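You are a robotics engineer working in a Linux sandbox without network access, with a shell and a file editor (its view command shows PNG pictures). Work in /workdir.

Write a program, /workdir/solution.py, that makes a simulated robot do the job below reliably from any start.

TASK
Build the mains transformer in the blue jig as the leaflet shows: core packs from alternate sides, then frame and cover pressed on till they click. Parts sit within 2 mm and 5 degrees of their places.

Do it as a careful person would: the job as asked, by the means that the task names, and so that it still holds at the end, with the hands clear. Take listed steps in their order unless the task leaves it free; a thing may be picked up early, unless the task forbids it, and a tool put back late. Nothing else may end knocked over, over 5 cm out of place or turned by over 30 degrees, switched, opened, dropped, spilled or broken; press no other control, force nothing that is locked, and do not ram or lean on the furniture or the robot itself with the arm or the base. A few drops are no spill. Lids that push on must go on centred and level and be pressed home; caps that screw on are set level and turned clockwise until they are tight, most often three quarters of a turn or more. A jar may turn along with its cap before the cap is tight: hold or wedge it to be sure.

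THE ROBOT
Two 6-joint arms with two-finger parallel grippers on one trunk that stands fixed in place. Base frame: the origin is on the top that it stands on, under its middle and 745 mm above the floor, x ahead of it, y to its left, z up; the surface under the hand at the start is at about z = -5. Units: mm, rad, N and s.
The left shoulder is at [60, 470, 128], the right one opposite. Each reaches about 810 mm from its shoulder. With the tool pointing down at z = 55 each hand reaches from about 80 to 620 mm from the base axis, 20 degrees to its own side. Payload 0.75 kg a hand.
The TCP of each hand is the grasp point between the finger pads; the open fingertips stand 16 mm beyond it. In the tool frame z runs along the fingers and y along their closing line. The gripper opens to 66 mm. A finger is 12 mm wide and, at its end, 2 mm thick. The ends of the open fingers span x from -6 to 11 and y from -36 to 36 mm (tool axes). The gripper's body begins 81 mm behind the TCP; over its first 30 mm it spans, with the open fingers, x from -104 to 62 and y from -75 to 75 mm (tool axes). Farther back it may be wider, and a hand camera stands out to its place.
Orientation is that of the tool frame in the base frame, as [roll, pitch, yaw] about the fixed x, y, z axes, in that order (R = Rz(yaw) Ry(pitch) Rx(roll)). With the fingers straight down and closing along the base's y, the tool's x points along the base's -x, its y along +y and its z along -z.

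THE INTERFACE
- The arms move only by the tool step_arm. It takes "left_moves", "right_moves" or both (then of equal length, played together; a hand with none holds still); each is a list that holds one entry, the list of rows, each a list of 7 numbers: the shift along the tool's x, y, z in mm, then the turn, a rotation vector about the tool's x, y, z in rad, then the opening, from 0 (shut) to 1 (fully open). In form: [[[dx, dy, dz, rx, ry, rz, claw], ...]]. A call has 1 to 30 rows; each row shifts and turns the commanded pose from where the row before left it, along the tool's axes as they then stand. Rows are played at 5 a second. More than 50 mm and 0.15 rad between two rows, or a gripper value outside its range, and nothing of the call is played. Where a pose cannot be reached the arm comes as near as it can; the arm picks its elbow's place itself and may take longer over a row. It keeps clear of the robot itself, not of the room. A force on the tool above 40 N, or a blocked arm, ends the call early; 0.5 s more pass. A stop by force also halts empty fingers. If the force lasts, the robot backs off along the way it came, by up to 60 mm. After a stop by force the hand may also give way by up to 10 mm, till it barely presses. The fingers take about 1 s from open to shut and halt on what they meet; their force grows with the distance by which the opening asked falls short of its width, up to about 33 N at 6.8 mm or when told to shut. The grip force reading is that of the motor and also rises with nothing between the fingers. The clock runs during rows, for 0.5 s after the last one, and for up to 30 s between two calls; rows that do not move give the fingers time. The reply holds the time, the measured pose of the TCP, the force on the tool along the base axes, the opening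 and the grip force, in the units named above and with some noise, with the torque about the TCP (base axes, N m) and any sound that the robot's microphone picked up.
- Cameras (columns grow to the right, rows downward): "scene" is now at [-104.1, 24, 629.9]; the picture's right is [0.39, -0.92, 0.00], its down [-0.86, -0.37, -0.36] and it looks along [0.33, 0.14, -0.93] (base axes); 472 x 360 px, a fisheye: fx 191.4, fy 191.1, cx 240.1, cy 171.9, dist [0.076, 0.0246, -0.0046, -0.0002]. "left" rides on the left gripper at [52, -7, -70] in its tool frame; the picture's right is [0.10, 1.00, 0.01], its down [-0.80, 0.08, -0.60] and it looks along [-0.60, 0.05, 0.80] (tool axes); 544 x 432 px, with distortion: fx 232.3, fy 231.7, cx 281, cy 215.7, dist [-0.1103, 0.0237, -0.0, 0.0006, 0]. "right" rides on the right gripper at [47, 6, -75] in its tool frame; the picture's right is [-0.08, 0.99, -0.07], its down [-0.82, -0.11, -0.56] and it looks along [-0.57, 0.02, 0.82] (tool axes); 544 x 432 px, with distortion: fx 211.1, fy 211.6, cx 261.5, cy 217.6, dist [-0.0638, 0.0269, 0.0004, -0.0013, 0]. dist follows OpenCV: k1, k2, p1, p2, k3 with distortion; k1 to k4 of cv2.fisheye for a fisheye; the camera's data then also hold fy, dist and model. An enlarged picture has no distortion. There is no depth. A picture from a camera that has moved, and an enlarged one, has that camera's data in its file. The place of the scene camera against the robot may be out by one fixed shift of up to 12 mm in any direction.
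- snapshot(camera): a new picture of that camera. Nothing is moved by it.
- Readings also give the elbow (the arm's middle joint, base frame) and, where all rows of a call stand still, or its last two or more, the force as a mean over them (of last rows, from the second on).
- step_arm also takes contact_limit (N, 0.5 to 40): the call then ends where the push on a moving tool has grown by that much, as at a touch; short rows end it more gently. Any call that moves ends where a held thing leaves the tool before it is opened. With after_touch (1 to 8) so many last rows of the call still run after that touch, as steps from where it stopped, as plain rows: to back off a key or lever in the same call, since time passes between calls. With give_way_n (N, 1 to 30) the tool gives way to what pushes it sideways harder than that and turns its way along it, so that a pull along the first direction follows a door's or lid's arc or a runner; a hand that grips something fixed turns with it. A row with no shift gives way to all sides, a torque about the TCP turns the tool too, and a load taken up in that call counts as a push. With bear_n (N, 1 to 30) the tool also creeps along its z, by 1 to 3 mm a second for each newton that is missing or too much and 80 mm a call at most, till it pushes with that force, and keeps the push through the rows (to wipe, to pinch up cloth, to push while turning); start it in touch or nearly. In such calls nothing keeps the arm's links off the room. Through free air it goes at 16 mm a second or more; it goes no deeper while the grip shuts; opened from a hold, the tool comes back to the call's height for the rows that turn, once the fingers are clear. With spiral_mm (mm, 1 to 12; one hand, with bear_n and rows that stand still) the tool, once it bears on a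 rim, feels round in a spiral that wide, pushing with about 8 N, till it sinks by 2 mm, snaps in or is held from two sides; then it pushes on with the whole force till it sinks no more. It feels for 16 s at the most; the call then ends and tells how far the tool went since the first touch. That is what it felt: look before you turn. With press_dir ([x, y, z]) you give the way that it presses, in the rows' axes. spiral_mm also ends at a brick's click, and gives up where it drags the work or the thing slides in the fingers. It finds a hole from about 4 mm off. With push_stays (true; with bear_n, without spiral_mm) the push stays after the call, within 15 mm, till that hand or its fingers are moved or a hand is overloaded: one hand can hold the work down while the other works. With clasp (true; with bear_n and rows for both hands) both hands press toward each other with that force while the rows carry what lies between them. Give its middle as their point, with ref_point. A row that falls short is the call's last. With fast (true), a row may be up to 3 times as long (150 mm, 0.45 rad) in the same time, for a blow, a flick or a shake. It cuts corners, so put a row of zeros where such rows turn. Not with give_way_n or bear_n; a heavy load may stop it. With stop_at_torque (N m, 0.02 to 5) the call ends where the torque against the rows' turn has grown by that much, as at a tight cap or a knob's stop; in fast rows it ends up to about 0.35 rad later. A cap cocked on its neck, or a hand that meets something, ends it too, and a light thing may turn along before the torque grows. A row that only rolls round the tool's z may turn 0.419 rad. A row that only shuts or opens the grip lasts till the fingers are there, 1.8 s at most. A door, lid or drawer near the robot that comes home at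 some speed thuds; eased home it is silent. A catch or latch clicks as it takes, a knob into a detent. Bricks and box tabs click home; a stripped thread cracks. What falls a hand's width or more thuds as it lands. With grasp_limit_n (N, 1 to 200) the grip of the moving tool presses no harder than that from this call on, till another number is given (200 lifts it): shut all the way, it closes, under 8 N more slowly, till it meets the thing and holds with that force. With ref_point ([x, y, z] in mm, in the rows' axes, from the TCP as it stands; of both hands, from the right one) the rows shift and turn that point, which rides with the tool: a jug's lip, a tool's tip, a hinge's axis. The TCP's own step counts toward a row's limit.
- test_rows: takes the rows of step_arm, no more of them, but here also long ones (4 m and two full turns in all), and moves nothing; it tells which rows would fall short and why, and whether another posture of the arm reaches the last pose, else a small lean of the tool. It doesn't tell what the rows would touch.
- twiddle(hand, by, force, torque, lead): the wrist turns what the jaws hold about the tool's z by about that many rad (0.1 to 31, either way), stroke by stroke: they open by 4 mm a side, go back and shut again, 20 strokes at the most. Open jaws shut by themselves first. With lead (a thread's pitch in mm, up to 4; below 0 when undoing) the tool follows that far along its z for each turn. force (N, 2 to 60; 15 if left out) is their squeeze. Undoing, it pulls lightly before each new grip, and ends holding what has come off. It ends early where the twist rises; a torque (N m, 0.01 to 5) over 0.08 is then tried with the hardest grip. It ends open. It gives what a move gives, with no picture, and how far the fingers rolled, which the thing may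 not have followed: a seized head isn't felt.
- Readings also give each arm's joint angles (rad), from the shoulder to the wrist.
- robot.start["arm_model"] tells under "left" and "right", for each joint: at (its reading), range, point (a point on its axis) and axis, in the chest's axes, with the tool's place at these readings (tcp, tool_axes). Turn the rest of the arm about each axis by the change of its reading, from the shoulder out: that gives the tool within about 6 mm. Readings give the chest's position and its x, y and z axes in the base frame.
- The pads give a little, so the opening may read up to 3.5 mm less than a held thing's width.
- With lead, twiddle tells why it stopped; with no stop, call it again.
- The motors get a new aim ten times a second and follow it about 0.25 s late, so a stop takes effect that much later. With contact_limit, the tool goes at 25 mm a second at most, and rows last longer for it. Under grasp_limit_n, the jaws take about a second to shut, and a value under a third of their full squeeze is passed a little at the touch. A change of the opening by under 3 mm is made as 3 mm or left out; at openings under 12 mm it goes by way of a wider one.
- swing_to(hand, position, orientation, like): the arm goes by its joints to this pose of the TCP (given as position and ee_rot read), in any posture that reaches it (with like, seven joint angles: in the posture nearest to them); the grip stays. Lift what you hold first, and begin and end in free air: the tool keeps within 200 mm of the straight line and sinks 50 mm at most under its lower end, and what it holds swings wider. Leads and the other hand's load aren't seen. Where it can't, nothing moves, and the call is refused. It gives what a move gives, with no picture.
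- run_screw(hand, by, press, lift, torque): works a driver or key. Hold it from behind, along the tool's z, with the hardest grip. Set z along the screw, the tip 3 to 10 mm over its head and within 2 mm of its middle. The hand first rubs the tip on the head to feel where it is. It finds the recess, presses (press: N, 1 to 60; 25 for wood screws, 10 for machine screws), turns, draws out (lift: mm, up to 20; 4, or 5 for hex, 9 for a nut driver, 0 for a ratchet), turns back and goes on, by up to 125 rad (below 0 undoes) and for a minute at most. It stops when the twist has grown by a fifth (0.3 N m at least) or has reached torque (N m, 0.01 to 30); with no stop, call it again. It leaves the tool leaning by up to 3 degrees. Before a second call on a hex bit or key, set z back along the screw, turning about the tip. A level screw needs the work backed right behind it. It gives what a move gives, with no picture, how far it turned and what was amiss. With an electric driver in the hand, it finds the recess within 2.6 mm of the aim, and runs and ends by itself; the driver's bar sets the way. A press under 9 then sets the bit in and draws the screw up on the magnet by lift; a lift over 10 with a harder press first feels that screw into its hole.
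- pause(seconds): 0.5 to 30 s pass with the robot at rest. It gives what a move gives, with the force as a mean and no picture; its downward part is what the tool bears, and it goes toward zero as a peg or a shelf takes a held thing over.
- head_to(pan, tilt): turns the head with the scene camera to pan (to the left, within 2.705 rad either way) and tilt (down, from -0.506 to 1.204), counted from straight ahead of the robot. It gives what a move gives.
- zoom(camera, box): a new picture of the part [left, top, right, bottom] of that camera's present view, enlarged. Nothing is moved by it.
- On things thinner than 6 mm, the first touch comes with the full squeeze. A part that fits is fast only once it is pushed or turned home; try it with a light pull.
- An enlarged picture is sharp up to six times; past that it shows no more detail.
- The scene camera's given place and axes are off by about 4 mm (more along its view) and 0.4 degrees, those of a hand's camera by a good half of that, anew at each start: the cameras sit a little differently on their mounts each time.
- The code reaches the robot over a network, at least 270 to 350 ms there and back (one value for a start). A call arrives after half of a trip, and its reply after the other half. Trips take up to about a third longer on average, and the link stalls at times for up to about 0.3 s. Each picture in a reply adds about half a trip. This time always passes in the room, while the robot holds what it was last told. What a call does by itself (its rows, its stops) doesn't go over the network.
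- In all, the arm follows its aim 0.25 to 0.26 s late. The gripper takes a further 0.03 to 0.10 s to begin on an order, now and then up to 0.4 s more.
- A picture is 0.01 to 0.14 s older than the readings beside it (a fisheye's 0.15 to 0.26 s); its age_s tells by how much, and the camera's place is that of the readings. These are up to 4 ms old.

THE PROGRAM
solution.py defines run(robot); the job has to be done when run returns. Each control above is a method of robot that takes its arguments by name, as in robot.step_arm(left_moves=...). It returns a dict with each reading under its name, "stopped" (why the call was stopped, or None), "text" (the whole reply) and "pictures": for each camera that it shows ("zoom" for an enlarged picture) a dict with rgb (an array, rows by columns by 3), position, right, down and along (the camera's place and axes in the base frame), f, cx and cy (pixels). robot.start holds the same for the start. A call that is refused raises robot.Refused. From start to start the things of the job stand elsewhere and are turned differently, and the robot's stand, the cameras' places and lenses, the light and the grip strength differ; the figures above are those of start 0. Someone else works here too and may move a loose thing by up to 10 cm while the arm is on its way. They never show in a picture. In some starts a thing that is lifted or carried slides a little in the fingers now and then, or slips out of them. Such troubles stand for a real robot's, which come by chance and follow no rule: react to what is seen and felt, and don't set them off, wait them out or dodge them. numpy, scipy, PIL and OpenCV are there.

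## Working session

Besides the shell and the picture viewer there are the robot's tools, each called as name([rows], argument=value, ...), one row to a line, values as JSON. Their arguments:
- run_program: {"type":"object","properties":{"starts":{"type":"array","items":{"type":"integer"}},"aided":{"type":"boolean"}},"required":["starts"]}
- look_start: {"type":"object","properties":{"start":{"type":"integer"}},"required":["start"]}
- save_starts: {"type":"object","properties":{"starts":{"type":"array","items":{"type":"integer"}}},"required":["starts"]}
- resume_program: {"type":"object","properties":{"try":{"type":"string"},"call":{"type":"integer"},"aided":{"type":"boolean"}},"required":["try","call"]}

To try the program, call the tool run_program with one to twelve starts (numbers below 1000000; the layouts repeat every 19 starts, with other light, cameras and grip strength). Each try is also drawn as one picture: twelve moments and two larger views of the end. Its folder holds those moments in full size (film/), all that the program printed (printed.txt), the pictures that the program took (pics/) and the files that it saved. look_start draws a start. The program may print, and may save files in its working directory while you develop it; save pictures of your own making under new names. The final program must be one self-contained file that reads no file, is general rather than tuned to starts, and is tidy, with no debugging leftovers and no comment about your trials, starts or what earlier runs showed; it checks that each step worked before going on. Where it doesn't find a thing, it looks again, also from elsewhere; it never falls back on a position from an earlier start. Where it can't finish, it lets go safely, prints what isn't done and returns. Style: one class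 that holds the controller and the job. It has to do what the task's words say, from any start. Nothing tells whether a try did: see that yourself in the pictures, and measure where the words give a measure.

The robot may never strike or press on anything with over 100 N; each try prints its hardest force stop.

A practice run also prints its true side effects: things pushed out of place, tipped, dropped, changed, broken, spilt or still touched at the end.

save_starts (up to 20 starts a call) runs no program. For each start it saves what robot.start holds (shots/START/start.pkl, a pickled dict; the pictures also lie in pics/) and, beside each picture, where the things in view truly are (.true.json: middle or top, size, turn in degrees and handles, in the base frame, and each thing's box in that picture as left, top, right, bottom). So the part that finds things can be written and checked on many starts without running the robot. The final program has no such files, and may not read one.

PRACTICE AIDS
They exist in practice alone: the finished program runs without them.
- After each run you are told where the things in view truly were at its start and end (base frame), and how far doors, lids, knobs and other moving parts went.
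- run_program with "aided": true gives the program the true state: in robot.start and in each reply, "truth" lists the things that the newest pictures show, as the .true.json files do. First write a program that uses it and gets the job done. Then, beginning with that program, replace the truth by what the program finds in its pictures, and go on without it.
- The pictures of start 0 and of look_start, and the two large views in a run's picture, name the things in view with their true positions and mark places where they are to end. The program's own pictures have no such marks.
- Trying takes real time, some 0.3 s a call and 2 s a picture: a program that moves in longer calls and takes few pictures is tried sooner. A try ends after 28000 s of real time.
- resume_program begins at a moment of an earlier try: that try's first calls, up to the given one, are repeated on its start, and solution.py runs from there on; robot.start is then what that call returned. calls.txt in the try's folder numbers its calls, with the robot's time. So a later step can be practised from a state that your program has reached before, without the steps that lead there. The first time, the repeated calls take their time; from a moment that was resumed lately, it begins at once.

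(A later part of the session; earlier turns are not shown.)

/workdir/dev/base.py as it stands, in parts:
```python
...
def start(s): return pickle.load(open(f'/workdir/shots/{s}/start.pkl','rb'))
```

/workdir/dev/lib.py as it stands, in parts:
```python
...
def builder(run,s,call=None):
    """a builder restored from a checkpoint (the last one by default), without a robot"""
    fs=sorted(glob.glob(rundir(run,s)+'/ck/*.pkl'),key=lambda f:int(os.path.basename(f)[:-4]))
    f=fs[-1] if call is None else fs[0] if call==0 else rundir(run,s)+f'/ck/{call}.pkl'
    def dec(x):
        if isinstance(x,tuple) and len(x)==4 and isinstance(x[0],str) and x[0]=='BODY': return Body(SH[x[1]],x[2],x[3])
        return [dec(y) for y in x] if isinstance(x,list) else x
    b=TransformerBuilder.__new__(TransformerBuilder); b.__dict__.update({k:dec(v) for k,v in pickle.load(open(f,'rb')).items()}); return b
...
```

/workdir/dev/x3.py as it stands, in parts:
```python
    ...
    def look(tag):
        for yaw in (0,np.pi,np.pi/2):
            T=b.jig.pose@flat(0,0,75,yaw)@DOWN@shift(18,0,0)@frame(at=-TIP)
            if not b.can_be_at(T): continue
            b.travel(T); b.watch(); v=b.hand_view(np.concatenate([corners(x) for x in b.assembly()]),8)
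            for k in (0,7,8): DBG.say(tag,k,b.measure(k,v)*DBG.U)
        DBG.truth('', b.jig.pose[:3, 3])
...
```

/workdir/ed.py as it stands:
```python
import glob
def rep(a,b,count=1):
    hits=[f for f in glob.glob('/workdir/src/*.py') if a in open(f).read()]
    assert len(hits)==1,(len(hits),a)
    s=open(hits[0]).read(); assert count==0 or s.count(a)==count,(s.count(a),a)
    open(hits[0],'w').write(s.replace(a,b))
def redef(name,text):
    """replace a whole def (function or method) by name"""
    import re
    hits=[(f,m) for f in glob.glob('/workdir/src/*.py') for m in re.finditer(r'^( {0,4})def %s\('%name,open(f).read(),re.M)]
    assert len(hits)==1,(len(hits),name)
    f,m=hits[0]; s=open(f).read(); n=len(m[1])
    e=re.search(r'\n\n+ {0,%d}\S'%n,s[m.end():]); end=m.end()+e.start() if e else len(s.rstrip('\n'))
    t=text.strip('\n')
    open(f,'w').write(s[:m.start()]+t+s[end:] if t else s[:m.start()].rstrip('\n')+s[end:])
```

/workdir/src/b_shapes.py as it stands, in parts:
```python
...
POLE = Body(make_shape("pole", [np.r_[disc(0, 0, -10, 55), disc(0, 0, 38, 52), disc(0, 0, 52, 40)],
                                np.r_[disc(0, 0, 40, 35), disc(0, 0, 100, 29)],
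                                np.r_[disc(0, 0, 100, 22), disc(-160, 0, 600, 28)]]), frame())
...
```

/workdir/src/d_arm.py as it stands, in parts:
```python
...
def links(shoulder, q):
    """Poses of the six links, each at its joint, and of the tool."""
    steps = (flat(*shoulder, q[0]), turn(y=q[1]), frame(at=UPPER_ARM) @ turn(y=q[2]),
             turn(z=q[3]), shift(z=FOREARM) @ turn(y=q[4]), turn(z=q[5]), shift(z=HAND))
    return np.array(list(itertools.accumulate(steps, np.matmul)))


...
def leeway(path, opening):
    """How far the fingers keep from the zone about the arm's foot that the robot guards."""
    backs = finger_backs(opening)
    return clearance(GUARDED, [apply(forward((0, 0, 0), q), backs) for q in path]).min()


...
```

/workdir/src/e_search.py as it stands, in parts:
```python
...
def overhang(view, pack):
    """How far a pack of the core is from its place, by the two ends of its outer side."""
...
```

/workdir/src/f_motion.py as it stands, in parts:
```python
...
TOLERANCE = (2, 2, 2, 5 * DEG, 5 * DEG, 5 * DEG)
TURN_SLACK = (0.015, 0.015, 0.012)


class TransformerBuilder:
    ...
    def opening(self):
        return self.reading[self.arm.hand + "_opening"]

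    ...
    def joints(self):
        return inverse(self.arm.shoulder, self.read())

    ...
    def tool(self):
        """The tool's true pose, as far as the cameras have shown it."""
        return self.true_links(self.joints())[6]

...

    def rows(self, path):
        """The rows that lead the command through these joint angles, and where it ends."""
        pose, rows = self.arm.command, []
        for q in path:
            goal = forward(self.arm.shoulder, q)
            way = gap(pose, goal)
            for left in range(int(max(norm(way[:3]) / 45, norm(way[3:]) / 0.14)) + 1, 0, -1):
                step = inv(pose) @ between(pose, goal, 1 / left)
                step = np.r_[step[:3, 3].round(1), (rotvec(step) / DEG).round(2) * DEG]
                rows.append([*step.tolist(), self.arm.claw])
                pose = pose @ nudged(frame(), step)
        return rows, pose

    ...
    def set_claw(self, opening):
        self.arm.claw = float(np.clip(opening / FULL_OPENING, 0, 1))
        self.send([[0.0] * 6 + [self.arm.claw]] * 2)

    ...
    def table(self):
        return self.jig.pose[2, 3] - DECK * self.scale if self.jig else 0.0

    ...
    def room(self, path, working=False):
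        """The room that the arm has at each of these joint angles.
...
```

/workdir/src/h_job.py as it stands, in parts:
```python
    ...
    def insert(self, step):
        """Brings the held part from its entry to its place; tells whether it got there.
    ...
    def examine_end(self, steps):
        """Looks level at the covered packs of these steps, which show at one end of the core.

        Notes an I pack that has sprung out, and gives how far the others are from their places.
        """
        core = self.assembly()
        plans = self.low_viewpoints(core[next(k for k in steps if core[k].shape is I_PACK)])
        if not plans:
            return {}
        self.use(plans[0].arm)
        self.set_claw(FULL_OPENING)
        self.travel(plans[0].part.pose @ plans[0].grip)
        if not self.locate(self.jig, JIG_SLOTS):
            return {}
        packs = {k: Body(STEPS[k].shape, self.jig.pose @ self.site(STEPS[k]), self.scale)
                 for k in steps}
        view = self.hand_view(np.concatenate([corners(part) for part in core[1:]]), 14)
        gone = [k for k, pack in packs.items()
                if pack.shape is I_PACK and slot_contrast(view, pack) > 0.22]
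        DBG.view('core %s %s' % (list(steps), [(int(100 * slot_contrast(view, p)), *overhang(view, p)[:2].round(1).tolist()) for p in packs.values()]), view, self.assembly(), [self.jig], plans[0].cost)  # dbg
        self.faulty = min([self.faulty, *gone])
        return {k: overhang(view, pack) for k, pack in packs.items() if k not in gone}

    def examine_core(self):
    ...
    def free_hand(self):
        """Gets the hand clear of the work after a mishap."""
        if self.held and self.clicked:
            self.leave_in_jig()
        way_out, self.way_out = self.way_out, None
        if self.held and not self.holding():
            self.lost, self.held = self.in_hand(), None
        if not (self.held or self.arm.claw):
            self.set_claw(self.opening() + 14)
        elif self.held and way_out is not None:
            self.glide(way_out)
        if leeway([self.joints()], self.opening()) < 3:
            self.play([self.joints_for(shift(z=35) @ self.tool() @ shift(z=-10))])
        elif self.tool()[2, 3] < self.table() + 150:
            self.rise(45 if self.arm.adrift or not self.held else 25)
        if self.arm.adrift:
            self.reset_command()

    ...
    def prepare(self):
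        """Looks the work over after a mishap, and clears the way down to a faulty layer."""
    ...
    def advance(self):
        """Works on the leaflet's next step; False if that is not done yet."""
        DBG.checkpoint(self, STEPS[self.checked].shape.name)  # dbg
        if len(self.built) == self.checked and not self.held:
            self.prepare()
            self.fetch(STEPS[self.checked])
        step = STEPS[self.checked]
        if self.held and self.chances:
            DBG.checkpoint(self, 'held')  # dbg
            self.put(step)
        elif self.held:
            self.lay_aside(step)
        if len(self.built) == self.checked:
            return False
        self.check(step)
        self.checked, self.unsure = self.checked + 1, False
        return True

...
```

```bash
cd /workdir && cat src/g_look.py
```

```text
    # ---- looking with a hand camera

    def zoom(self, camera, lens, points):
        """An enlarged picture that covers points given in the camera's frame."""
        uv, size = project(lens, points), np.array(lens["rgb"].shape[1::-1])
        low, high = np.clip(uv.min(0), 0, size - 60), np.clip(uv.max(0), 60, size)
        centre, half = (low + high) / 2, np.maximum((high - low) / 2, 30)
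        box = np.r_[np.maximum(centre - half, 0), np.minimum(centre + half, size)]
        return self.robot.zoom(camera=camera, box=box.astype(int).tolist())["pictures"]["zoom"]

    def camera(self):
        return self.tool() @ self.arm.mount_fix @ self.arm.mount

    def hand_view(self, points, margin):
        local = apply(inv(self.camera()), points)[:, None] + block(both(margin), both(margin), [0])
        picture = self.zoom(self.arm.hand, self.arm.lens, local.reshape(-1, 3))
        return make_view(picture, self.tool() @ self.arm.mount_fix @ inv(self.read())
                         @ camera_pose(picture))

    def in_hand(self):
        return moved(self.held, self.tool())

    def in_the_way(self, body):
        """What may hide parts of a body from the hand camera."""
        near = [b for b in self.things() + ([self.in_hand()] if self.held else [])
                if norm(middle(b) - middle(body)) < 170
                and (b.shape is not body.shape or norm(middle(b) - middle(body)) > 5)]
        return [Body(fingers_shape(self.opening()), self.tool()), *near]

    def shows(self, view, body):
        """Whether a view has enough of a body's edges in sight to judge by."""
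        return len(outline(view, body, self.in_the_way(body))[0]) > 50

    def calibrate_camera(self):
        """Finds how the camera truly sits against the fingers."""
        view = self.hand_view([self.tool()[:3, 3]], 55)
        fingers = Body(fingers_shape(self.opening()), self.tool())
        guesses = [moved(fingers, frame(at=view.pose[:3, 2] * d)) for d in range(-8, 9, 2)]
        best = max((fit(view, guess, (), spread(3, 3, 0.004, 0.004), fingers.pose, 1.0)
                    for guess in sweep(view, guesses, (), 9, 3, 0.5, 1.0)),
                   key=lambda found: found.support)
        DBG.view('fingers', view, [best.body], (), best.support, gap(fingers.pose, best.body.pose))  # dbg
        if best.support > 0.5:
            self.arm.mount_fix = inv(best.body.pose) @ fingers.pose @ self.arm.mount_fix
            self.arm.calibrated = True

    def sensitivity(self, body, slots):
        """How the seen pose of a body departs from the believed one with each unknown."""
        q, tool, at = self.joints(), self.tool(), body.pose[:3, 3]
        joints = jacobian(self.arm.shoulder, q + self.arm.errors[:6], at) @ self.sag(q)
        axes = np.kron(np.eye(2), tool[:3, :3])
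        axes[:3, 3:] = np.cross(tool[:3, :3].T, at - tool[:3, 3]).T
        rates = np.zeros((6, len(self.doubt)))
        rates[:, self.arm.slots] = -np.c_[joints, axes, axes]
        rates[:3, SCALE_SLOT] = self.camera()[:3, 3] - at
        rates[:, slots] = np.eye(6)
        return rates

    def forget(self, slots, doubt, keep=0.0):
        """Lets what is known of some unknowns fade towards a given doubt."""
        self.doubt[slots] *= keep
        self.doubt[:, slots] *= keep
        self.doubt[slots, slots] += (1 - keep ** 2) * np.square(doubt)

    def learn(self, body, slots, found):
        """Updates the arms' errors, the scale, the jig and a body from a sight of it."""
        errors, scale, jig = [arm.errors for arm in self.arms], self.scale, self.jig
        seen, information = inv(self.camera()) @ found.body.pose, found.information[:6, :6]
        noise = spread(0.1, 0.1, 0.002, 0.002)[:6, :6]
        weight = np.linalg.solve(9 * np.eye(6) + information @ noise, information)
        change, now = np.zeros(len(self.doubt)), body

        def corrected(old, by):
            return Body(old.shape, nudged(old.pose, by), self.scale)

        for _ in range(3):
            rates = self.sensitivity(now, slots)
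            gain = self.doubt @ rates.T @ np.linalg.solve(
                np.eye(6) + weight @ rates @ self.doubt @ rates.T, weight)
            sighted = self.camera() @ frame(seen[:3, :3], seen[:3, 3] * self.scale / scale)
            change = gain @ (gap(now.pose, sighted) + rates @ change)
            for arm, before in zip(self.arms, errors):
                arm.errors = before + change[arm.slots]
            self.scale = scale * np.exp(change[SCALE_SLOT])
            self.jig, now = corrected(jig, change[JIG_SLOTS]), corrected(body, change[slots])
        self.doubt -= gain @ rates @ self.doubt
        self.doubt = (self.doubt + self.doubt.T) / 2
        return now

    def match(self, view, body, doubt, axis=(0, 0, 1)):
        """The best fit of a body that may be off by a doubt, turned mainly about one axis."""
        others, sight = self.in_the_way(body), middle(body) - view.pose[:3, 3]
        far, size = norm(sight), norm(body.shape.high - body.shape.low) / 2
        reach = 3 * np.sqrt(np.linalg.eigvalsh(doubt[:3, :3])[-1])
        cell = float(np.clip(reach / 12, 0.5, size / 30))

        def steps(limit, step):
            count = min(int(limit / step), 7)
            return np.arange(-count, count + 1) * max(step, limit / 7)

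        turns = steps(3 * np.sqrt(axis @ doubt[3:6, 3:6] @ axis), 2 * cell / size)
        depths = steps(2.5 * np.sqrt(sight @ doubt[:3, :3] @ sight) / far ** 2, 2.5 * cell / size)
        guesses = [moved(rocked(body, np.multiply(axis, angle)), frame(at=sight * share))
                   for angle in turns for share in depths]
        starts = [body]
        if reach > 2:
            starts += sweep(view, guesses, others, reach, 3, cell, 2 * cell)
        fits = [fit(view, start, others, doubt, body.pose, 2 * cell) for start in starts]

        def merit(seen):
            off = gap(body.pose, seen.pose)
            return likeness(view, seen, others) - 0.005 * off @ np.linalg.solve(doubt[:6, :6], off)

        best = max((f._replace(support=merit(f.body)) for f in fits), key=lambda f: f.support)
        DBG.view('match ' + body.shape.name, view, [best.body], others, best.support, gap(body.pose, best.body.pose), prior=body, doubt=doubt)  # dbg
        return best

    def locate(self, body, slots, also=(), least=0.55):
        """Looks at a body and learns from it; None if it isn't there."""
        self.steady()
        if not (self.arm.calibrated or self.held):
            self.calibrate_camera()
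        travelled = norm(gap(self.arm.looked_from, self.read()) * [1, 1, 1, 150, 150, 150])
        keep = np.exp(-(travelled + 3) / 150)
        self.forget(self.arm.slots[16:], ARM_DOUBT[16:], keep)
        self.arm.errors[16:] *= keep
        self.arm.looked_from = self.read()
        body = body._replace(scale=self.scale)
        rates, doubt = self.sensitivity(body, slots), spread(0.5, 0.5, 0.004, 0.006)
        doubt[:6, :6] += 1.5 * rates @ self.doubt @ rates.T
        margin = 6 + 2.5 * np.sqrt(np.diag(doubt)[:2].max())
        self.view = self.hand_view(np.concatenate([corners(b) for b in (body, *also)]), margin)
        found = self.match(self.view, body, doubt)
        if found.support < least or (body.shape is I_PACK and hue_share(
                self.view, found.body, self.in_the_way(body),
                table_colour(self.view.picture["rgb"])) < 0.25):
            return None
        return self.learn(body, slots, found)

    def viewpoints(self, point, heights, margin):
        """Joint angles with some room at which the camera sees a point between the fingers."""
        eye, poses = (self.arm.mount_fix @ self.arm.mount)[:3, 3], []
        for height, pitch, yaw in itertools.product(heights, (0, -0.3, 0.3), range(0, 360, 30)):
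            pose = turn(z=yaw * DEG) @ DOWN @ turn(y=pitch)
            sight = pose[:3, :3] @ ((20, 0, TIP[2]) - eye)
            pose = frame(at=point - apply(pose, eye)) @ pose
            poses.append(frame(at=sight * (self.table() + height - pose[2, 3]) / sight[2]) @ pose)
        return [self.joints_for(pose) for pose in poses if self.room_at(pose) > margin]

    def calibrate_arm(self):
        """Looks at the jig from several sides, which shows the errors of the arm's joints.

        Tells how often the jig was seen.
        """
        visited, sights = [], 0
        for heights, margin in (((190, 260), 45), ((130, 190), 25), ((120, 230), 20),
                                ((120,), 20)):
            poses = self.viewpoints(self.jig.pose[:3, 3], heights, margin)
            if not poses:
                continue
            q = max(poses, key=lambda q: min(
                (norm((q - v) * (2, 2, 2, 1, 2, 0.6)) for v in visited),
                default=-norm(q - self.joints())))
            visited.append(q)
            self.travel(q)
            sights += self.locate(self.jig, JIG_SLOTS) is not None
            DBG.say('cal', self.arm.hand, self.arm.errors[:10] * 1e3, self.scale, self.jig.pose[:3, 3], yaw_of(self.jig.pose) / DEG)  # dbg
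        return sights

    # ---- looking with the scene camera

    def overview(self, pan):
        self.note(self.robot.head_to(pan=float(pan), tilt=1.15))
        self.scene = self.robot.snapshot(camera="scene")["pictures"]["scene"]
        return self.scene

    def scene_view(self, point, half):
        """An enlarged view of the table about a point, past the camera's pole."""
        pan = np.clip(np.round(np.arctan2(point[1], point[0] + 30) / 0.75), -3, 3) * 0.75
        if abs(pan - self.reading["head pan, tilt"][0]) > 0.1:
            self.overview(pan)
        around = point + block((-half, 0, half), (-half, 0, half), [0])
        picture = self.zoom("scene", self.scene,
                            apply(inv(self.scene_fix @ camera_pose(self.scene)), around))
        return make_view(picture, self.scene_fix @ camera_pose(picture))

    def find_jig(self):
        for pan in (0.0, 1.5, -1.5, 0.75, -0.75, 2.25, -2.25):
            picture = self.overview(pan)
            _, tone = table_plan(picture, np.arange(-100, 400, 10), np.arange(-300, 300, 10), 0)
            for slab in blue_slabs(picture, np.median(tone, (0, 1)), 5):
                view = self.scene_view(slab[:3, 3], 140)
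                guesses = [Body(JIG, shift(z=20) @ slab @ turn(z=a * DEG), scale)
                           for a in range(-8, 9, 2) for scale in np.arange(0.88, 1.13, 0.03)]
                for guess in sweep(view, guesses, [POLE], 30, 3, 2):
                    found = fit(view, grounded(view, guess, -5), [POLE],
                                spread(20, 0.5, 0.003, 0.1, 0.05), reach=4)
                    DBG.view('scene jig', view, [found.body], [POLE], found.support)  # dbg
                    if found.support > 0.65:
                        pose = found.body.pose
                        self.jig = placed(found.body, flat(*pose[:3, 3], yaw_of(pose)))
                        self.scale, self.scene_jig = found.body.scale, pose[:3, 3]
                        return
        raise RuntimeError("the jig was not found")

    def find_leaflet(self):
        """Finds the leaflet, and lets the jig's x run from its reader's left to right."""
        found = []
        for pan in (2.25, 0.0, -2.25, 1.2, -1.2):
            found.append(match_leaflet(self.overview(pan), self.table(), self.jig.pose[:3, 3]))
            if found[-1][0] > 0.7:
                break
        score, leaflet = max(found, key=lambda item: item[0])
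        DBG.say('leaflet', score, leaflet.pose[:3, 3], yaw_of(leaflet.pose) / DEG)  # dbg
        if score < 0.5:
            raise RuntimeError("the leaflet was not found")
        self.fixtures.append(leaflet)
        if leaflet.pose[:3, 0] @ self.jig.pose[:3, 0] < 0:
            self.jig = placed(self.jig, self.jig.pose @ turn(z=np.pi))

    # ---- finding the parts

    def busy_spots(self, view, centre, white, fingers):
        """The spots of a tile that show something, their hues and what hides them."""
        for spot in centre + block(*[np.arange(-105, 106, 70)] * 2, [0]):
            points, others = spot + block(*[np.arange(-36, 37, 2)] * 2, [15]), []
            for body in (*self.fixtures, *fingers):
                hidden = hides(body, view.pose[:3, 3], points, 8)
                points, others = points[~hidden], others + [body] * bool(hidden.any())
            uv = pixels(view, points)
            uv = (uv[inside(view, uv)] / 2).astype(int)
            if len(uv) < 100:
                continue
            hue = hues(colours(view, points), white)
            if (edge_maps(view, 2)[:, uv[:, 1], uv[:, 0]].max(0) > 0.5).sum() >= 25:
                yield spot, hue, others + [b for b in self.things() if clearance(b, spot) < 80]
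            elif len(uv) > 1300 and hue["grey"].mean() > 0.97 and all(
                    norm(spot - known) > 50 for known in self.free_spots):
                self.free_spots.append(spot)

    def levels(self, spot, disorder):
        """The heights over the table at which a part may lie about a spot."""
        levels = [0]
        if disorder == LEANING and clearance(self.jig, spot) < 40:
            top = max((corners(part)[:, 2].max() for part in self.built), default=0)
            near = np.abs(spot - self.jig.pose[:3, 3])[:2].max() < 55
            levels += list(DECK + np.arange(-3, top * near, 20))
        return levels

    def scan(self, view, centre, shapes, disorder, fingers=()):
        """Rates where parts might lie in one tile of the table."""
        white, found = table_colour(view.picture["rgb"]), []
        for spot, hue, others in self.busy_spots(view, centre, white, fingers):
            for shape, level, how in itertools.product(
                    shapes, self.levels(spot, disorder), {min(disorder, LYING), disorder}):
                needed = list(shape.patches)[:2 if how == LYING else 1]
                if all(hue[name].sum() < 15 for name in needed):
                    continue
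                resting = is_pack(shape) and disorder < LEANING
                guesses = [set_on(Body(shape, pose, 1.0 if is_rest(shape) else self.scale),
                                  spot + (0, 0, level + REST * resting))
                           for pose in attitudes(shape, how)]
                for score, body in search(view, guesses, 42, others, white, how == LEANING):
                    if resting and not on_rest(view, body, white):
                        body = grounded(view, body, spot[2])
                    if how > UPRIGHT and ends_swapped(view, body, others):
                        body = upended(body)
                    found.append((score, body))
        DBG.view('scan', view, [b for s, b in sorted(found, key=lambda f: -f[0]) if s > 0.5], fingers, max([s for s, b in found], default=0), doubt=centre)  # dbg
        return found

    def missing(self):
        """The names of the things that still matter and whose places are not known."""
        needed = [shape.name for shape in RESTS + [step.shape for step in STEPS[len(self.built):]]]
        return set(Counter(needed) - Counter(part.shape.name for part in self.loose))

    def can_lie(self, body):
        """Whether a body has room where it is and something to lie on.

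        A bulky part may have pushed a loose one aside as it fell.
        """
        parts = [part for part in self.loose if not is_rest(part.shape)]
        bulky = body.shape is not I_PACK and not is_rest(body.shape)
        for part in [] if is_rest(body.shape) else parts:
            below = middle(body)[2] < corners(part)[:, 2].max()
            if twins(body, part) or (below and overlap(body, part, -20 if bulky else -5)):
                return False
        firm = [self.jig, *self.assembly()] if bulky else self.things()
        if (any(collides(body, other) for other in firm)
                or any(clearance(other, middle(body)) < 0 for other in self.fixtures)):
            return False
        sunk = moved(body, shift(z=-8))
        return corners(sunk)[:, 2].min() < self.table() + REST or any(
            collides(sunk, other) for other in self.things())

    def suspicion(self, body):
        """How many reasons there are to doubt a finding.

        The edge or the shadow of any other thing can pass for an I pack.
        """
        reasons = sum(b.shape is body.shape and overlap(body, b, -5) for b in self.phantoms)
        reasons += 2 * (leans(body) and not any(overlap(body, b, 8) for b in self.things()))
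        return reasons + (body.shape is I_PACK and any(
            overlap(body, b, 8) for b in self.loose + self.fixtures
            if b.shape is not I_PACK and not is_rest(b.shape)))

    def adopt(self, found, least):
        """Takes the best of what a scan has found for the missing things, the I packs last."""
        found = [(score, body if leans(body) else levelled(body)) for score, body in found]
        for last in (False, True):
            rated = [(score, self.suspicion(body), body) for score, body in found
                     if (body.shape is I_PACK) == last]
            for score, reasons, body in sorted(rated, key=lambda item: 0.2 * item[1] - item[0]):
                if (score > least + 0.06 * reasons and body.shape.name in self.missing()
                        and self.can_lie(body)):
                    self.loose.append(body)
                    DBG.say('found', body.shape.name, score, reasons, middle(body), yaw_of(body.pose) / DEG, body.pose[2, :3])  # dbg

    def tiles(self):
        return sorted(block((-170, 110, 390), (-420, -140, 140, 420), [self.table()]),
                      key=lambda centre: np.arctan2(centre[1], centre[0] + 30))

    def survey(self, centres, shapes, disorder, least=0.5):
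        """Looks tiles of the table over with the scene camera, and turns it ahead again."""
        self.park()
        self.adopt([item for centre in centres for item in self.scan(
            self.scene_view(centre, 180), centre, shapes, disorder)], least)
        self.overview(0.0)

    def scout(self, centre, shapes, disorder, least=0.65):
        """Looks one tile of the table over with a hand camera, each time from another side."""
        centre = np.array([*centre[:2], self.table()])

        def staleness(q):
            return norm(q - self.joints()) + 5 * sum(
                np.exp(-norm((q - before) * (5, 5, 5, 1, 1, 0.5))) for before in self.scouted)

        for arm in sorted(self.arms, key=lambda arm: norm(arm.shoulder - centre)):
            self.use(arm)
            poses = sorted(self.viewpoints(centre, (150,), 20), key=staleness)
            q = next(filter(self.route, poses[:3]), None)
            if q is not None:
                break
        else:
            return
        self.scouted.append(q)
        self.set_claw(FULL_OPENING)
        self.travel(q)
        view = self.hand_view(centre + block(both(110), both(110), [0]), 10)
        fingers = [Body(fingers_shape(self.opening()), self.tool())]
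        for shape in shapes:
            if shape.name in self.missing():
                self.adopt(self.scan(view, centre, [shape], disorder, fingers), least)
        with contextlib.suppress(self.robot.Refused):
            self.reset_command()

    def look_for(self, shape, spot):
        """Looks for a part about a spot, then where such parts have lain or fallen.

        If no other part of its shape is left, it looks everywhere.
        """
        near, haunts = np.array([*spot[:2], self.table()]), self.haunts[shape.name][::-1]
        close = [(self.scout, near, haunts[0][1], 0.75), (self.survey, [near], UPRIGHT, 0.8)]
        close += [(self.scout, *haunt, least) for least in (0.65, 0.6) for haunt in haunts]
        grid = sorted(block(range(-200, 601, 160), range(-480, 481, 160), [self.table()]),
                      key=lambda centre: norm(centre - near))
        wide = [(self.survey, self.tiles(), LYING, 0.65)]
        wide += [(self.scout, centre, LEANING, 0.65) for centre in (near, *grid)]
        for k, (look, where, how, least) in enumerate(close + wide):
            if shape.name not in self.missing() or (k >= len(close) and self.parts(shape)):
                return
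            look(where, [shape], how, least)

    def parts(self, shape):
        """The loose parts of a shape, with their numbers."""
        return [item for item in enumerate(self.loose) if item[1].shape is shape]

    def find_parts(self):
        """The scene camera finds the parts; a hand camera makes sure of the packs."""
        shapes = [COIL, FRAME, COVER, E_PACK, I_PACK]
        self.survey(self.tiles(), shapes, UPRIGHT)
        for shape in shapes:
            spots = np.array([middle(part) for _, part in self.parts(shape)] or [middle(self.jig)])
            crowd = max(norms(spots[:, None] - spots) < 140, key=sum)
            self.haunts[shape.name] = [(spots[crowd].mean(0), UPRIGHT)]
        for pack, rest in zip((E_PACK, I_PACK), RESTS):
            self.loose = [part for part in self.loose if part.shape is not pack]
            for _ in range(2):
                if {pack.name, rest.name} & self.missing():
                    self.scout(self.haunts[pack.name][0][0], [pack, rest], UPRIGHT, 0.6)
```

```bash
cd /workdir && grep -n "out of reach" runs/051_start185/log.txt | head -30 | cut -c1-200; grep -n "out of reach" runs/051_start189/log.txt | cut -c1-200; for s in 179 180 181 182 183 184 185 186 187 188 189 193; do echo $s $(tail -1 runs/051_start$s/calls.txt | cut -c1-60); done
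```

```text
709:[1245] TXT step_arm ["left hand out of reach, approached as far as the arm can: row 1 (row 1: the arm would meet the robot's body; short by 6.0 mm and 0.017 rad)"]
710:[1245] MISHAP a pose was out of reach
712:[1246] TXT step_arm ["left hand out of reach, approached as far as the arm can: row 1 (row 1: the arm would meet the robot's body; short by 12.0 mm and 0.035 rad)"]
713:[1246] MISHAP a pose was out of reach
715:[1247] TXT step_arm ["left hand out of reach, approached as far as the arm can: row 1 (row 1: the arm would meet the robot's body; short by 12.0 mm and 0.035 rad)"]
716:[1247] MISHAP a pose was out of reach
718:[1248] TXT step_arm ["left hand out of reach, approached as far as the arm can: row 1 (row 1: the arm would meet the robot's body; short by 11.0 mm and 0.035 rad)"]
719:[1248] MISHAP a pose was out of reach
721:[1249] TXT step_arm ["left hand out of reach, approached as far as the arm can: row 1 (row 1: the arm would meet the robot's body; short by 11.0 mm and 0.035 rad)"]
722:[1249] MISHAP a pose was out of reach
724:[1250] TXT step_arm ["left hand out of reach, approached as far as the arm can: row 1 (row 1: the arm would meet the robot's body; short by 11.0 mm and 0.035 rad)"]
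725:[1250] MISHAP a pose was out of reach
727:[1251] TXT step_arm ["left hand out of reach, approached as far as the arm can: row 1 (row 1: the arm would meet the robot's body; short by 12.0 mm and 0.035 rad)"]
728:[1251] MISHAP a pose was out of reach
730:[1252] TXT step_arm ["left hand out of reach, approached as far as the arm can: row 1 (row 1: the arm would meet the robot's body; short by 11.0 mm and 0.035 rad)"]
731:[1252] MISHAP a pose was out of reach
733:[1253] TXT step_arm ["left hand out of reach, approached as far as the arm can: row 1 (row 1: the arm would meet the robot's body; short by 12.0 mm and 0.035 rad)"]
734:[1253] MISHAP a pose was out of reach
736:[1254] TXT step_arm ["left hand out of reach, approached as far as the arm can: row 1 (row 1: the arm would meet the robot's body; short by 12.0 mm and 0.035 rad)"]
737:[1254] MISHAP a pose was out of reach
739:[1255] TXT step_arm ["left hand out of reach, approached as far as the arm can: row 1 (row 1: the arm would meet the robot's body; short by 12.0 mm and 0.035 rad)"]
740:[1255] MISHAP a pose was out of reach
742:[1256] TXT step_arm ["left hand out of reach, approached as far as the arm can: row 1 (row 1: the arm would meet the robot's body; short by 11.0 mm and 0.035 rad)"]
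743:[1256] MISHAP a pose was out of reach
745:[1257] TXT step_arm ["left hand out of reach, approached as far as the arm can: row 1 (row 1: the arm would meet the robot's body; short by 11.0 mm and 0.035 rad)"]
746:[1257] MISHAP a pose was out of reach
748:[1258] TXT step_arm ["left hand out of reach, approached as far as the arm can: row 1 (row 1: the arm would meet the robot's body; short by 12.0 mm and 0.035 rad)"]
749:[1258] MISHAP a pose was out of reach
751:[1259] TXT step_arm ["left hand out of reach, approached as far as the arm can: row 1 (row 1: the arm would meet the robot's body; short by 11.0 mm and 0.035 rad)"]
752:[1259] MISHAP a pose was out of reach
529:[785] TXT step_arm ["left hand out of reach, approached as far as the arm can: row 1 (row 1: the arm would meet the robot's body; short by 3.0 mm and 0.017 rad)"]
530:[785] MISHAP a pose was out of reach
538:[797] TXT step_arm ["left hand out of reach, approached as far as the arm can: row 1 (row 1: the arm would meet the robot's body; short by 4.0 mm and 0.017 rad)"]
539:[797] MISHAP a pose was out of reach
547:[808] TXT step_arm ["left hand out of reach, approached as far as the arm can: row 1 (row 1: the arm would meet the robot's body; short by 4.0 mm and 0.0 rad)"]
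548:[808] MISHAP a pose was out of reach
179 997 2046.7 s step_arm
180 5295 21062.5 s step_arm
181 844 1735.0 s step_arm
182 1161 2731.1 s step_arm
183 725 1337.9 s step_arm
184 743 1423.1 s step_arm
185 1268 3188.4 s step_arm
186 1212 2589.5 s step_arm
187 1066 2237.4 s step_arm
188 1402 3576.7 s step_arm
189 886 1703.6 s step_arm
193 2617 9891.1 s step_arm
```

```bash
cd /workdir && sed -n 695,712p runs/051_start185/log.txt | cut -c1-260; echo; sed -n 520,556p runs/051_start189/log.txt | cut -c1-260; sed -n 1238,1248p runs/051_start185/calls.txt | cut -c1-200; cat src/d_arm.py; ls runs/051_start185 | head -20; cat dev/lib.py
```

```text
[1228] plan 10.034 left [ 51.07 -93.47  54.83] [ 0.7  -0.   -0.72] 19 [ 285.   -175.     -1.56]
[1235] V336 match I pack 0.769 [-0.77  1.65 -0.3   5.36 -4.95  1.35]
[1235] V337 match I pack 0.765 [ 0.03  0.14 -0.05  0.24 -0.2   0.11]
[1235] V338 match I pack 0.707 [-0.02  0.05 -0.31 -1.66  1.09  0.01]
[1235] CHECKPOINT I pack robot time 3137.800 real 3924.215
[1235] plan 10.854 left [ 50.32 -91.87  54.61] [ 0.62 -0.   -0.78] 18 [ 285.   -175.     -1.56]
[1239] V339 match I pack 0.876 [-0.23 -0.02 -0.18  0.2  -0.38  1.16]
[1239] V340 match I pack 0.876 [-0.    0.01 -0.01 -0.02 -0.01  0.12]
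[1239] V341 match I pack 0.745 [-0.51 -0.62 -0.35 -1.97  1.31  0.18]
[1239] CHECKPOINT I pack robot time 3146.300 real 3933.871
[1239] plan 14.551 left [ 50.17 -91.79  54.46] [ 0.76 -0.   -0.64] 18 [ 154.2  -128.77   -1.51]
[1243] V342 match I pack 0.767 [ 1.98  1.89  0.82 -0.54  3.45 -6.45]
[1243] V343 match I pack 0.725 [-0.15 -0.3  -0.29  1.2  -1.04 -0.25]
[1243] V344 match I pack 0.619 [-0.56 -0.99  0.03 -4.78  3.64  0.29]
[1245] TXT step_arm ["left hand out of reach, approached as far as the arm can: row 1 (row 1: the arm would meet the robot's body; short by 6.0 mm and 0.017 rad)"]
[1245] MISHAP a pose was out of reach
[1245] CHECKPOINT mishap robot time 3158.100 real 3944.449
[1246] TXT step_arm ["left hand out of reach, approached as far as the arm can: row 1 (row 1: the arm would meet the robot's body; short by 12.0 mm and 0.035 rad)"]

[769] RESULT 9 frame [ 0.04 -0.02 -0.32 -0.15  0.04  0.47]
[769] TRUE ma 118,-81,45 y52 t0 | e- 116,-85,30 y53 t0 | st 108,-94,38 y52 t0 | e- 122,-77,53 y-128 t0 | st 109,-95,53 y-128 t0 | e- 116,-84,45 y52 t0 | st 129,-67,30 y52 t0 | e- 122,-77,38 y-127 t0 | st 129,-66,45 y-127 t0 | cl 118,-81,43 y-127 t0
[769] CHECKPOINT cover robot time 1438.600 real 1454.003
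[769] plan 3.359 left [ 79.85 301.43  -4.01] [-0.    0.93 -0.37] 2 None
[774] V238 match cover 0.988 [ 4.8   1.19  0.38 -0.03  0.2  -0.66]
[774] V239 match cover 0.991 [ 0.06 -0.03  0.04 -0.01  0.06 -0.04]
[774] V240 match cover 0.630 [-1.21  0.86 -4.37  0.02 -0.1   0.12]
[778] V241 match cover 0.983 [ 0.26 -0.69  0.75 -0.02  0.19 -0.09]
[780] settle 1 [-0.1  -0.22 -2.03  0.12  0.63 -0.12] None
[785] TXT step_arm ["left hand out of reach, approached as far as the arm can: row 1 (row 1: the arm would meet the robot's body; short by 3.0 mm and 0.017 rad)"]
[785] MISHAP a pose was out of reach
[785] CHECKPOINT mishap robot time 1478.500 real 1478.254
[787] CHECKPOINT cover robot time 1483.100 real 1480.924
[787] plan 3.322 left [ 84.41 302.77  -3.46] [-0. -1. -0.] 3 None
[792] V242 match cover 0.982 [ 0.72  0.28  0.58 -0.06  0.1  -0.12]
[792] V243 match cover 0.984 [ 0.   -0.01  0.02 -0.01  0.02 -0.  ]
[792] V244 match cover 0.566 [-1.73  0.89 -3.83  0.01 -0.01 -0.2 ]
[796] V245 match cover 0.964 [-0.55 -0.82  0.07  0.18 -0.18 -0.03]
[797] TXT step_arm ["left hand out of reach, approached as far as the arm can: row 1 (row 1: the arm would meet the robot's body; short by 4.0 mm and 0.017 rad)"]
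[797] MISHAP a pose was out of reach
[797] CHECKPOINT mishap robot time 1502.600 real 1495.772
[799] CHECKPOINT cover robot time 1504.900 real 1497.230
[799] plan 3.554 left [ 84.59 303.16  -3.17] [-0.   -0.98  0.2 ] 1 None
[803] V246 match cover 0.991 [ 0.05  1.06 -1.17  0.13 -0.25  0.06]
[803] V247 match cover 0.992 [-0.    0.02 -0.01  0.04 -0.07  0.01]
[803] V248 match cover 0.655 [-2.52  0.8  -0.72  0.01 -0.05  0.06]
[807] V249 match cover 0.975 [-0.42 -0.37  0.97 -0.04  0.26  0.01]
[808] TXT step_arm ["left hand out of reach, approached as far as the arm can: row 1 (row 1: the arm would meet the robot's body; short by 4.0 mm and 0.0 rad)"]
[808] MISHAP a pose was out of reach
[808] CHECKPOINT mishap robot time 1518.300 real 1507.114
[810] CHECKPOINT cover robot time 1520.600 real 1508.508
[810] plan 4.484 left [ 84.31 304.05  -3.73] [-1.  0. -0.] 37 [215.   175.    -4.02]
[814] V250 match cover 0.982 [ 0.92 -1.03  0.29  0.16  0.16 -0.04]
[814] V251 match cover 0.983 [ 0.   -0.01  0.01  0.03  0.04 -0.01]
[814] V252 match cover 0.578 [ 2.38 -0.75  0.62 -0.01  0.03 -0.2 ]
[818] V253 match cover 0.982 [-0.61 -0.02  0.39 -0.17 -0.1   0.  ]
[818] settle 0 [ 0.71 -1.26  0.44 -0.26 -0.32  0.24] None
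1238 3146.3 s pause
1239 3146.6 s zoom
1240 3152.1 s step_arm
1241 3153.7 s step_arm
1242 3155.1 s pause
1243 3155.4 s zoom
1244 3157.0 s step_arm
1245 3158.1 s step_arm
1246 3159.2 s step_arm
1247 3160.3 s step_arm
1248 3161.3 s step_arm
# --------------------------------------------------------------- kinematics

UPPER_ARM, FOREARM, HAND = np.array([59.55, 0, 300.0]), 300.0, 199.8
JOINT_LOW = np.array([-3.0, -1.78, 0.42, -3.0, 0.05, -3.0])
JOINT_HIGH = np.array([3.0, 1.2, 3.06, 3.0, 2.16, 3.0])
PARKED = np.array([0, -0.3, 1.6, 0, 1.84, 0])
STIFFNESS = np.array([60, 140, 170, 50, 80, 15]) * 1e3
SCATTER = np.array([1.7, 2.7, 3.5, 1.5, 2.5, 2.5]) * 1e-3
BREAKAWAY = np.array([1.5, 1, 1, 2.3, 2.5, 4]) * 1e-3
DOWN = turn(y=np.pi)

# Spheres (link, x, y, z, radius) that cover the arm; link 6 is the tool.
SPHERES = np.array(
    [(1, 0, 0, z, 48) for z in (100, 160, 220, 280)]
    + [(2, 0, 0, z, 45) for z in (0, 60, 120, 180, 240, 300)]
    + [(6, -88, 0, -118, 29), (6, -55, 0, -125, 20), (6, 52, 0, -78, 17), (6, 30, 0, -92, 17)]
    + [(6, -5, 0, z, 38) for z in (-120, -160)]
    + [(6, 0, y, -95, 22) for y in (-53, -28, 0, 28, 53)]
    + [(6, x, y, -65, 14) for x in both(11) for y in both(46)])


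def links(shoulder, q):
    """Poses of the six links, each at its joint, and of the tool."""
    steps = (flat(*shoulder, q[0]), turn(y=q[1]), frame(at=UPPER_ARM) @ turn(y=q[2]),
             turn(z=q[3]), shift(z=FOREARM) @ turn(y=q[4]), turn(z=q[5]), shift(z=HAND))
    return np.array(list(itertools.accumulate(steps, np.matmul)))


def forward(shoulder, q):
    return links(shoulder, q)[-1]


def jacobian(shoulder, q, point=None):
    """How a point that rides with the tool shifts and turns with each joint."""
    poses = links(shoulder, q)
    axes = poses[range(6), :3, (2, 1, 1, 2, 1, 2)]
    point = poses[6, :3, 3] if point is None else point
    return np.c_[np.cross(axes, point - poses[:6, :3, 3]), axes].T


def inverse(shoulder, tool):
    """Joint angles with the elbow up; the arm is stretched where it is too short."""
    x, y, z = tool[:3, 3] - HAND * tool[:3, 2] - shoulder
    upper, far = norm(UPPER_ARM), norm((x, y, z))
    cosine = np.clip((far ** 2 - upper ** 2 - FOREARM ** 2) / (2 * upper * FOREARM), -1, 1)
    bend, kink = np.arccos(cosine), np.arctan2(UPPER_ARM[0], UPPER_ARM[2])
    lift = np.arctan2(FOREARM * np.sin(bend), upper + FOREARM * cosine)
    q = [np.arctan2(y, x), np.arctan2(np.hypot(x, y), z) - lift - kink, bend + kink]
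    w = (turn(z=q[0]) @ turn(y=q[1] + q[2]))[:3, :3].T @ tool[:3, :3]
    return np.array(q + [np.arctan2(w[1, 2], w[0, 2]), np.arccos(np.clip(w[2, 2], -1, 1)),
                         np.arctan2(w[2, 1], -w[2, 0])])


def droop(q):
    """How far the arm's own weight pulls the joints off their command."""
    fore = FOREARM * np.sin(q[1] + q[2])
    whole = fore + UPPER_ARM @ (np.cos(q[1]), 0, np.sin(q[1]))
    return np.array([0, 0.048 * whole - 3, 0.024 * fore + 3, 0, 0, 0]) * 1e-3


def drag(q):
    """How far friction holds the moving joints behind their command."""
    return np.array([5.5, 3.9, 3.5, 2.7, 2, 5]) * 1e-3 + 0.45 * droop(q)


def tips_at(spot, pitch):
    """The tool pose that has the fingers' ends on a spot, closing along its y."""
    return spot @ shift(z=3.5 * abs(np.sin(pitch))) @ DOWN @ turn(y=pitch) @ frame(at=-TIP)


def leeway(path, opening):
    """How far the fingers keep from the zone about the arm's foot that the robot guards."""
    backs = finger_backs(opening)
    return clearance(GUARDED, [apply(forward((0, 0, 0), q), backs) for q in path]).min()


def within_range(q, margin=0.0):
    return bool(((q > JOINT_LOW + margin) & (q < JOINT_HIGH - margin)).all())
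calls.txt
ck
film
film.png
log.txt
moves.txt
pics
printed.txt
solution.py
v
import glob,pickle,json,time,sys,os
exec(compile(''.join(l for f in sorted(glob.glob('/workdir/src/[a-z]_*.py')) for l in open(f) if not l.rstrip().endswith('# dbg')),'src','exec'))
from base import save,tile,start,truth,AB,loadpic
from base import pose as rpose
np.set_printoptions(precision=2,suppress=True,linewidth=170)
SH={s.name:s for s in (*RESTS,JIG,COIL,E_PACK,I_PACK,FRAME,COVER,LEAFLET,STAND,POLE.shape)}
def draw(view,bodies,others=(),k=1.0,stretch=True,col=(0,255,0),im=None):
    if im is None:
        im=view.picture['rgb'].astype(float)
        if stretch:
            lo,hi=np.percentile(im,[0.5,99.5]); im=(im-lo)/(hi-lo+1e-9)*255
        im=cv2.resize(np.clip(im,0,255).astype(np.uint8),None,fx=k,fy=k,interpolation=cv2.INTER_CUBIC if k>1 else cv2.INTER_AREA)
    for b in bodies:
        P,T=outline(view,b,others)
        for u in (pixels(view,P)+.5)*k-.5: cv2.circle(im,(int(u[0]*16),int(u[1]*16)),9,col,-1,cv2.LINE_AA,4)
    return im
def unpack(p): return Body(SH[p[0]] if isinstance(p[0],str) else fingers_shape(p[0][1]),p[1],p[2])
def rundir(run,s): return glob.glob(f'/workdir/runs/{int(run):03d}_*start{s}')[0]
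def load(run,s,n):
    d=SimpleNamespace(**pickle.load(open(f'{rundir(run,s)}/v/{n}.pkl','rb'))); d.pic['rgb']=cv2.imdecode(d.pic['rgb'],1)
    d.view=make_view(d.pic,d.pose); d.bodies=[unpack(b) for b in d.bodies]; d.others=[unpack(b) for b in d.others]; d.prior=d.prior and unpack(d.prior); return d
def plot(series,title='',lim=None,size=(250,250)):
    im=np.full((size[1],size[0],3),255,np.uint8); P=np.concatenate([np.c_[x,y] for x,y in series])
    lo,hi=map(np.array,lim or (P.min(0),P.max(0)))
    f=lambda p:np.c_[(p[:,0]-lo[0])/(hi[0]-lo[0]+1e-9)*(size[0]-10)+5,size[1]-5-(p[:,1]-lo[1])/(hi[1]-lo[1]+1e-9)*(size[1]-10)]
    z=f(np.zeros((1,2)))[0].astype(int); cv2.line(im,(0,int(z[1])),(size[0],int(z[1])),(200,200,200)); cv2.line(im,(int(z[0]),0),(int(z[0]),size[1]),(200,200,200))
    for (x,y),c in zip(series,[(220,0,0),(0,150,0),(0,0,220),(0,0,0),(200,120,0),(150,0,150)]):
        u=f(np.c_[x,y]); cv2.polylines(im,[(u*16).astype(np.int32)],False,c,1,cv2.LINE_AA,4)
        for p in u: cv2.circle(im,(int(p[0]),int(p[1])),1,c,-1)
    cv2.putText(im,title,(3,12),0,.42,(0,0,0),1); cv2.rectangle(im,(0,0),(size[0]-1,size[1]-1),(0,0,0)); return im
def builder(run,s,call=None):
    """a builder restored from a checkpoint (the last one by default), without a robot"""
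    fs=sorted(glob.glob(rundir(run,s)+'/ck/*.pkl'),key=lambda f:int(os.path.basename(f)[:-4]))
    f=fs[-1] if call is None else fs[0] if call==0 else rundir(run,s)+f'/ck/{call}.pkl'
    def dec(x):
        if isinstance(x,tuple) and len(x)==4 and isinstance(x[0],str) and x[0]=='BODY': return Body(SH[x[1]],x[2],x[3])
        return [dec(y) for y in x] if isinstance(x,list) else x
    b=TransformerBuilder.__new__(TransformerBuilder); b.__dict__.update({k:dec(v) for k,v in pickle.load(open(f,'rb')).items()}); return b
import re
def ids(run,s,tag): return [int(m[1]) for l in open(rundir(run,s)+'/log.txt') for m in [re.search(r'V(\d+) '+tag,l)] if m]
U=np.array([1,1,1,57.3,57.3,57.3])
def crop(view,b,others,w=500,h=500,bodies=None):
    uv=pixels(view,corners(b)); lo=np.maximum(uv.min(0)-10,0); hi=uv.max(0)+10; k=min(w/(hi-lo)[0],h/(hi-lo)[1])
    return np.ascontiguousarray(draw(view,[b] if bodies is None else bodies,others,k=k)[int(lo[1]*k):int(hi[1]*k),int(lo[0]*k):int(hi[0]*k)])
```

```bash
cd /workdir && cp -r src old/src13 && cat > /tmp/e.py <<'EOF'
from ed import *
rep('''        self.faulty = min([self.faulty, *gone])
        return {k: overhang(view, pack) for k, pack in packs.items() if k not in gone}
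''','''        self.faulty = min([self.faulty, *gone])
        return {} if gone else {k: overhang(view, pack) for k, pack in packs.items()}
''')
rep('''        Notes an I pack that has sprung out, and gives how far the others are from their places.
''','''        Notes an I pack that has sprung out, or else gives how far the packs are from their places.
''')
rep('''        if not (self.held or self.arm.claw):
            self.set_claw(self.opening() + 14)
        elif self.held and way_out is not None:
''','''        if not (self.held or self.arm.claw):
            with contextlib.suppress(RuntimeError):
                self.set_claw(self.opening() + 14)
        elif self.held and way_out is not None:
''')
rep('''TURN_SLACK = (0.015, 0.015, 0.012)
''','''TURN_SLACK = (0.015, 0.015, 0.012)
TIME_LIMIT = 4200
''')
rep('''    def rows(self, path):
''','''    def mind_time(self):
        if self.reading["time"] - self.robot.start["time"] > TIME_LIMIT:
            raise LookupError("the job takes too long")

    def rows(self, path):
''')
rep('''                return
            look(where, [shape], how, least)
''','''                return
            self.mind_time()
            look(where, [shape], how, least)
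''')
rep('''        if len(self.built) == self.checked and not self.held:
            self.prepare()
''','''        if len(self.built) == self.checked and not self.held:
            self.mind_time()
            self.prepare()
''')
EOF
python /tmp/e.py 2>&1 || PYTHONPATH=/workdir python /tmp/e.py; cat > /tmp/t.py <<'EOF'
import sys; sys.path.insert(0,'/workdir/dev')
from lib import *
b=builder(51,185,1245); print(b.arm.hand,b.arm.claw,b.held,b.joints(),b.tool(),b.opening(), b.room([b.joints()],True))
b=builder(51,185,1247); print(b.arm.claw,b.joints(),b.tool(), leeway([b.joints()],b.opening()), b.table())
print(b.reading['right_position'], b.reading['right_elbow'], b.reading['left_elbow'], b.reading['head pan, tilt'])
print(links(b.arm.shoulder,b.joints())[:,:3,3])
print(POLE.pose, POLE.shape.low, POLE.shape.high)
EOF
python /tmp/t.py; grep -n "POLE" src/b_shapes.py
```

```text
left 1.0 None [-1.31  0.36  1.77 -0.94  0.83  1.59] [[  0.42   0.77  -0.48  73.71]
 [  0.55  -0.64  -0.54 -36.56]
 [ -0.72  -0.04  -0.69  93.74]
 [  0.     0.     0.     1.  ]] 65.9 [10.68]
1.0 [-1.31  0.36  1.77 -0.94  0.83  1.59] [[  0.42   0.77  -0.48  73.65]
 [  0.55  -0.64  -0.54 -36.56]
 [ -0.72  -0.04  -0.69  93.74]
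 [  0.     0.     0.     1.  ]] 307.56347125439237 -1.4884425180562282
[318.7, -467.7, 313.1] [30.2, -469.9, 432.0] [101.1, 314.1, 387.9] [0.0, 1.148]
[[ 60.1  470.1  127.9 ]
 [ 60.1  470.1  127.9 ]
 [101.52 314.44 387.9 ]
 [101.52 314.44 387.9 ]
 [167.    68.39 229.24]
 [167.    68.39 229.24]
 [ 69.5  -28.9   84.5 ]]
[[1. 0. 0. 0.]
 [0. 1. 0. 0.]
 [0. 0. 1. 0.]
 [0. 0. 0. 1.]] [-188.  -55.  -10.] [ 55.  55. 600.]
203:POLE = Body(make_shape("pole", [np.r_[disc(0, 0, -10, 55), disc(0, 0, 38, 52), disc(0, 0, 52, 40)],
```

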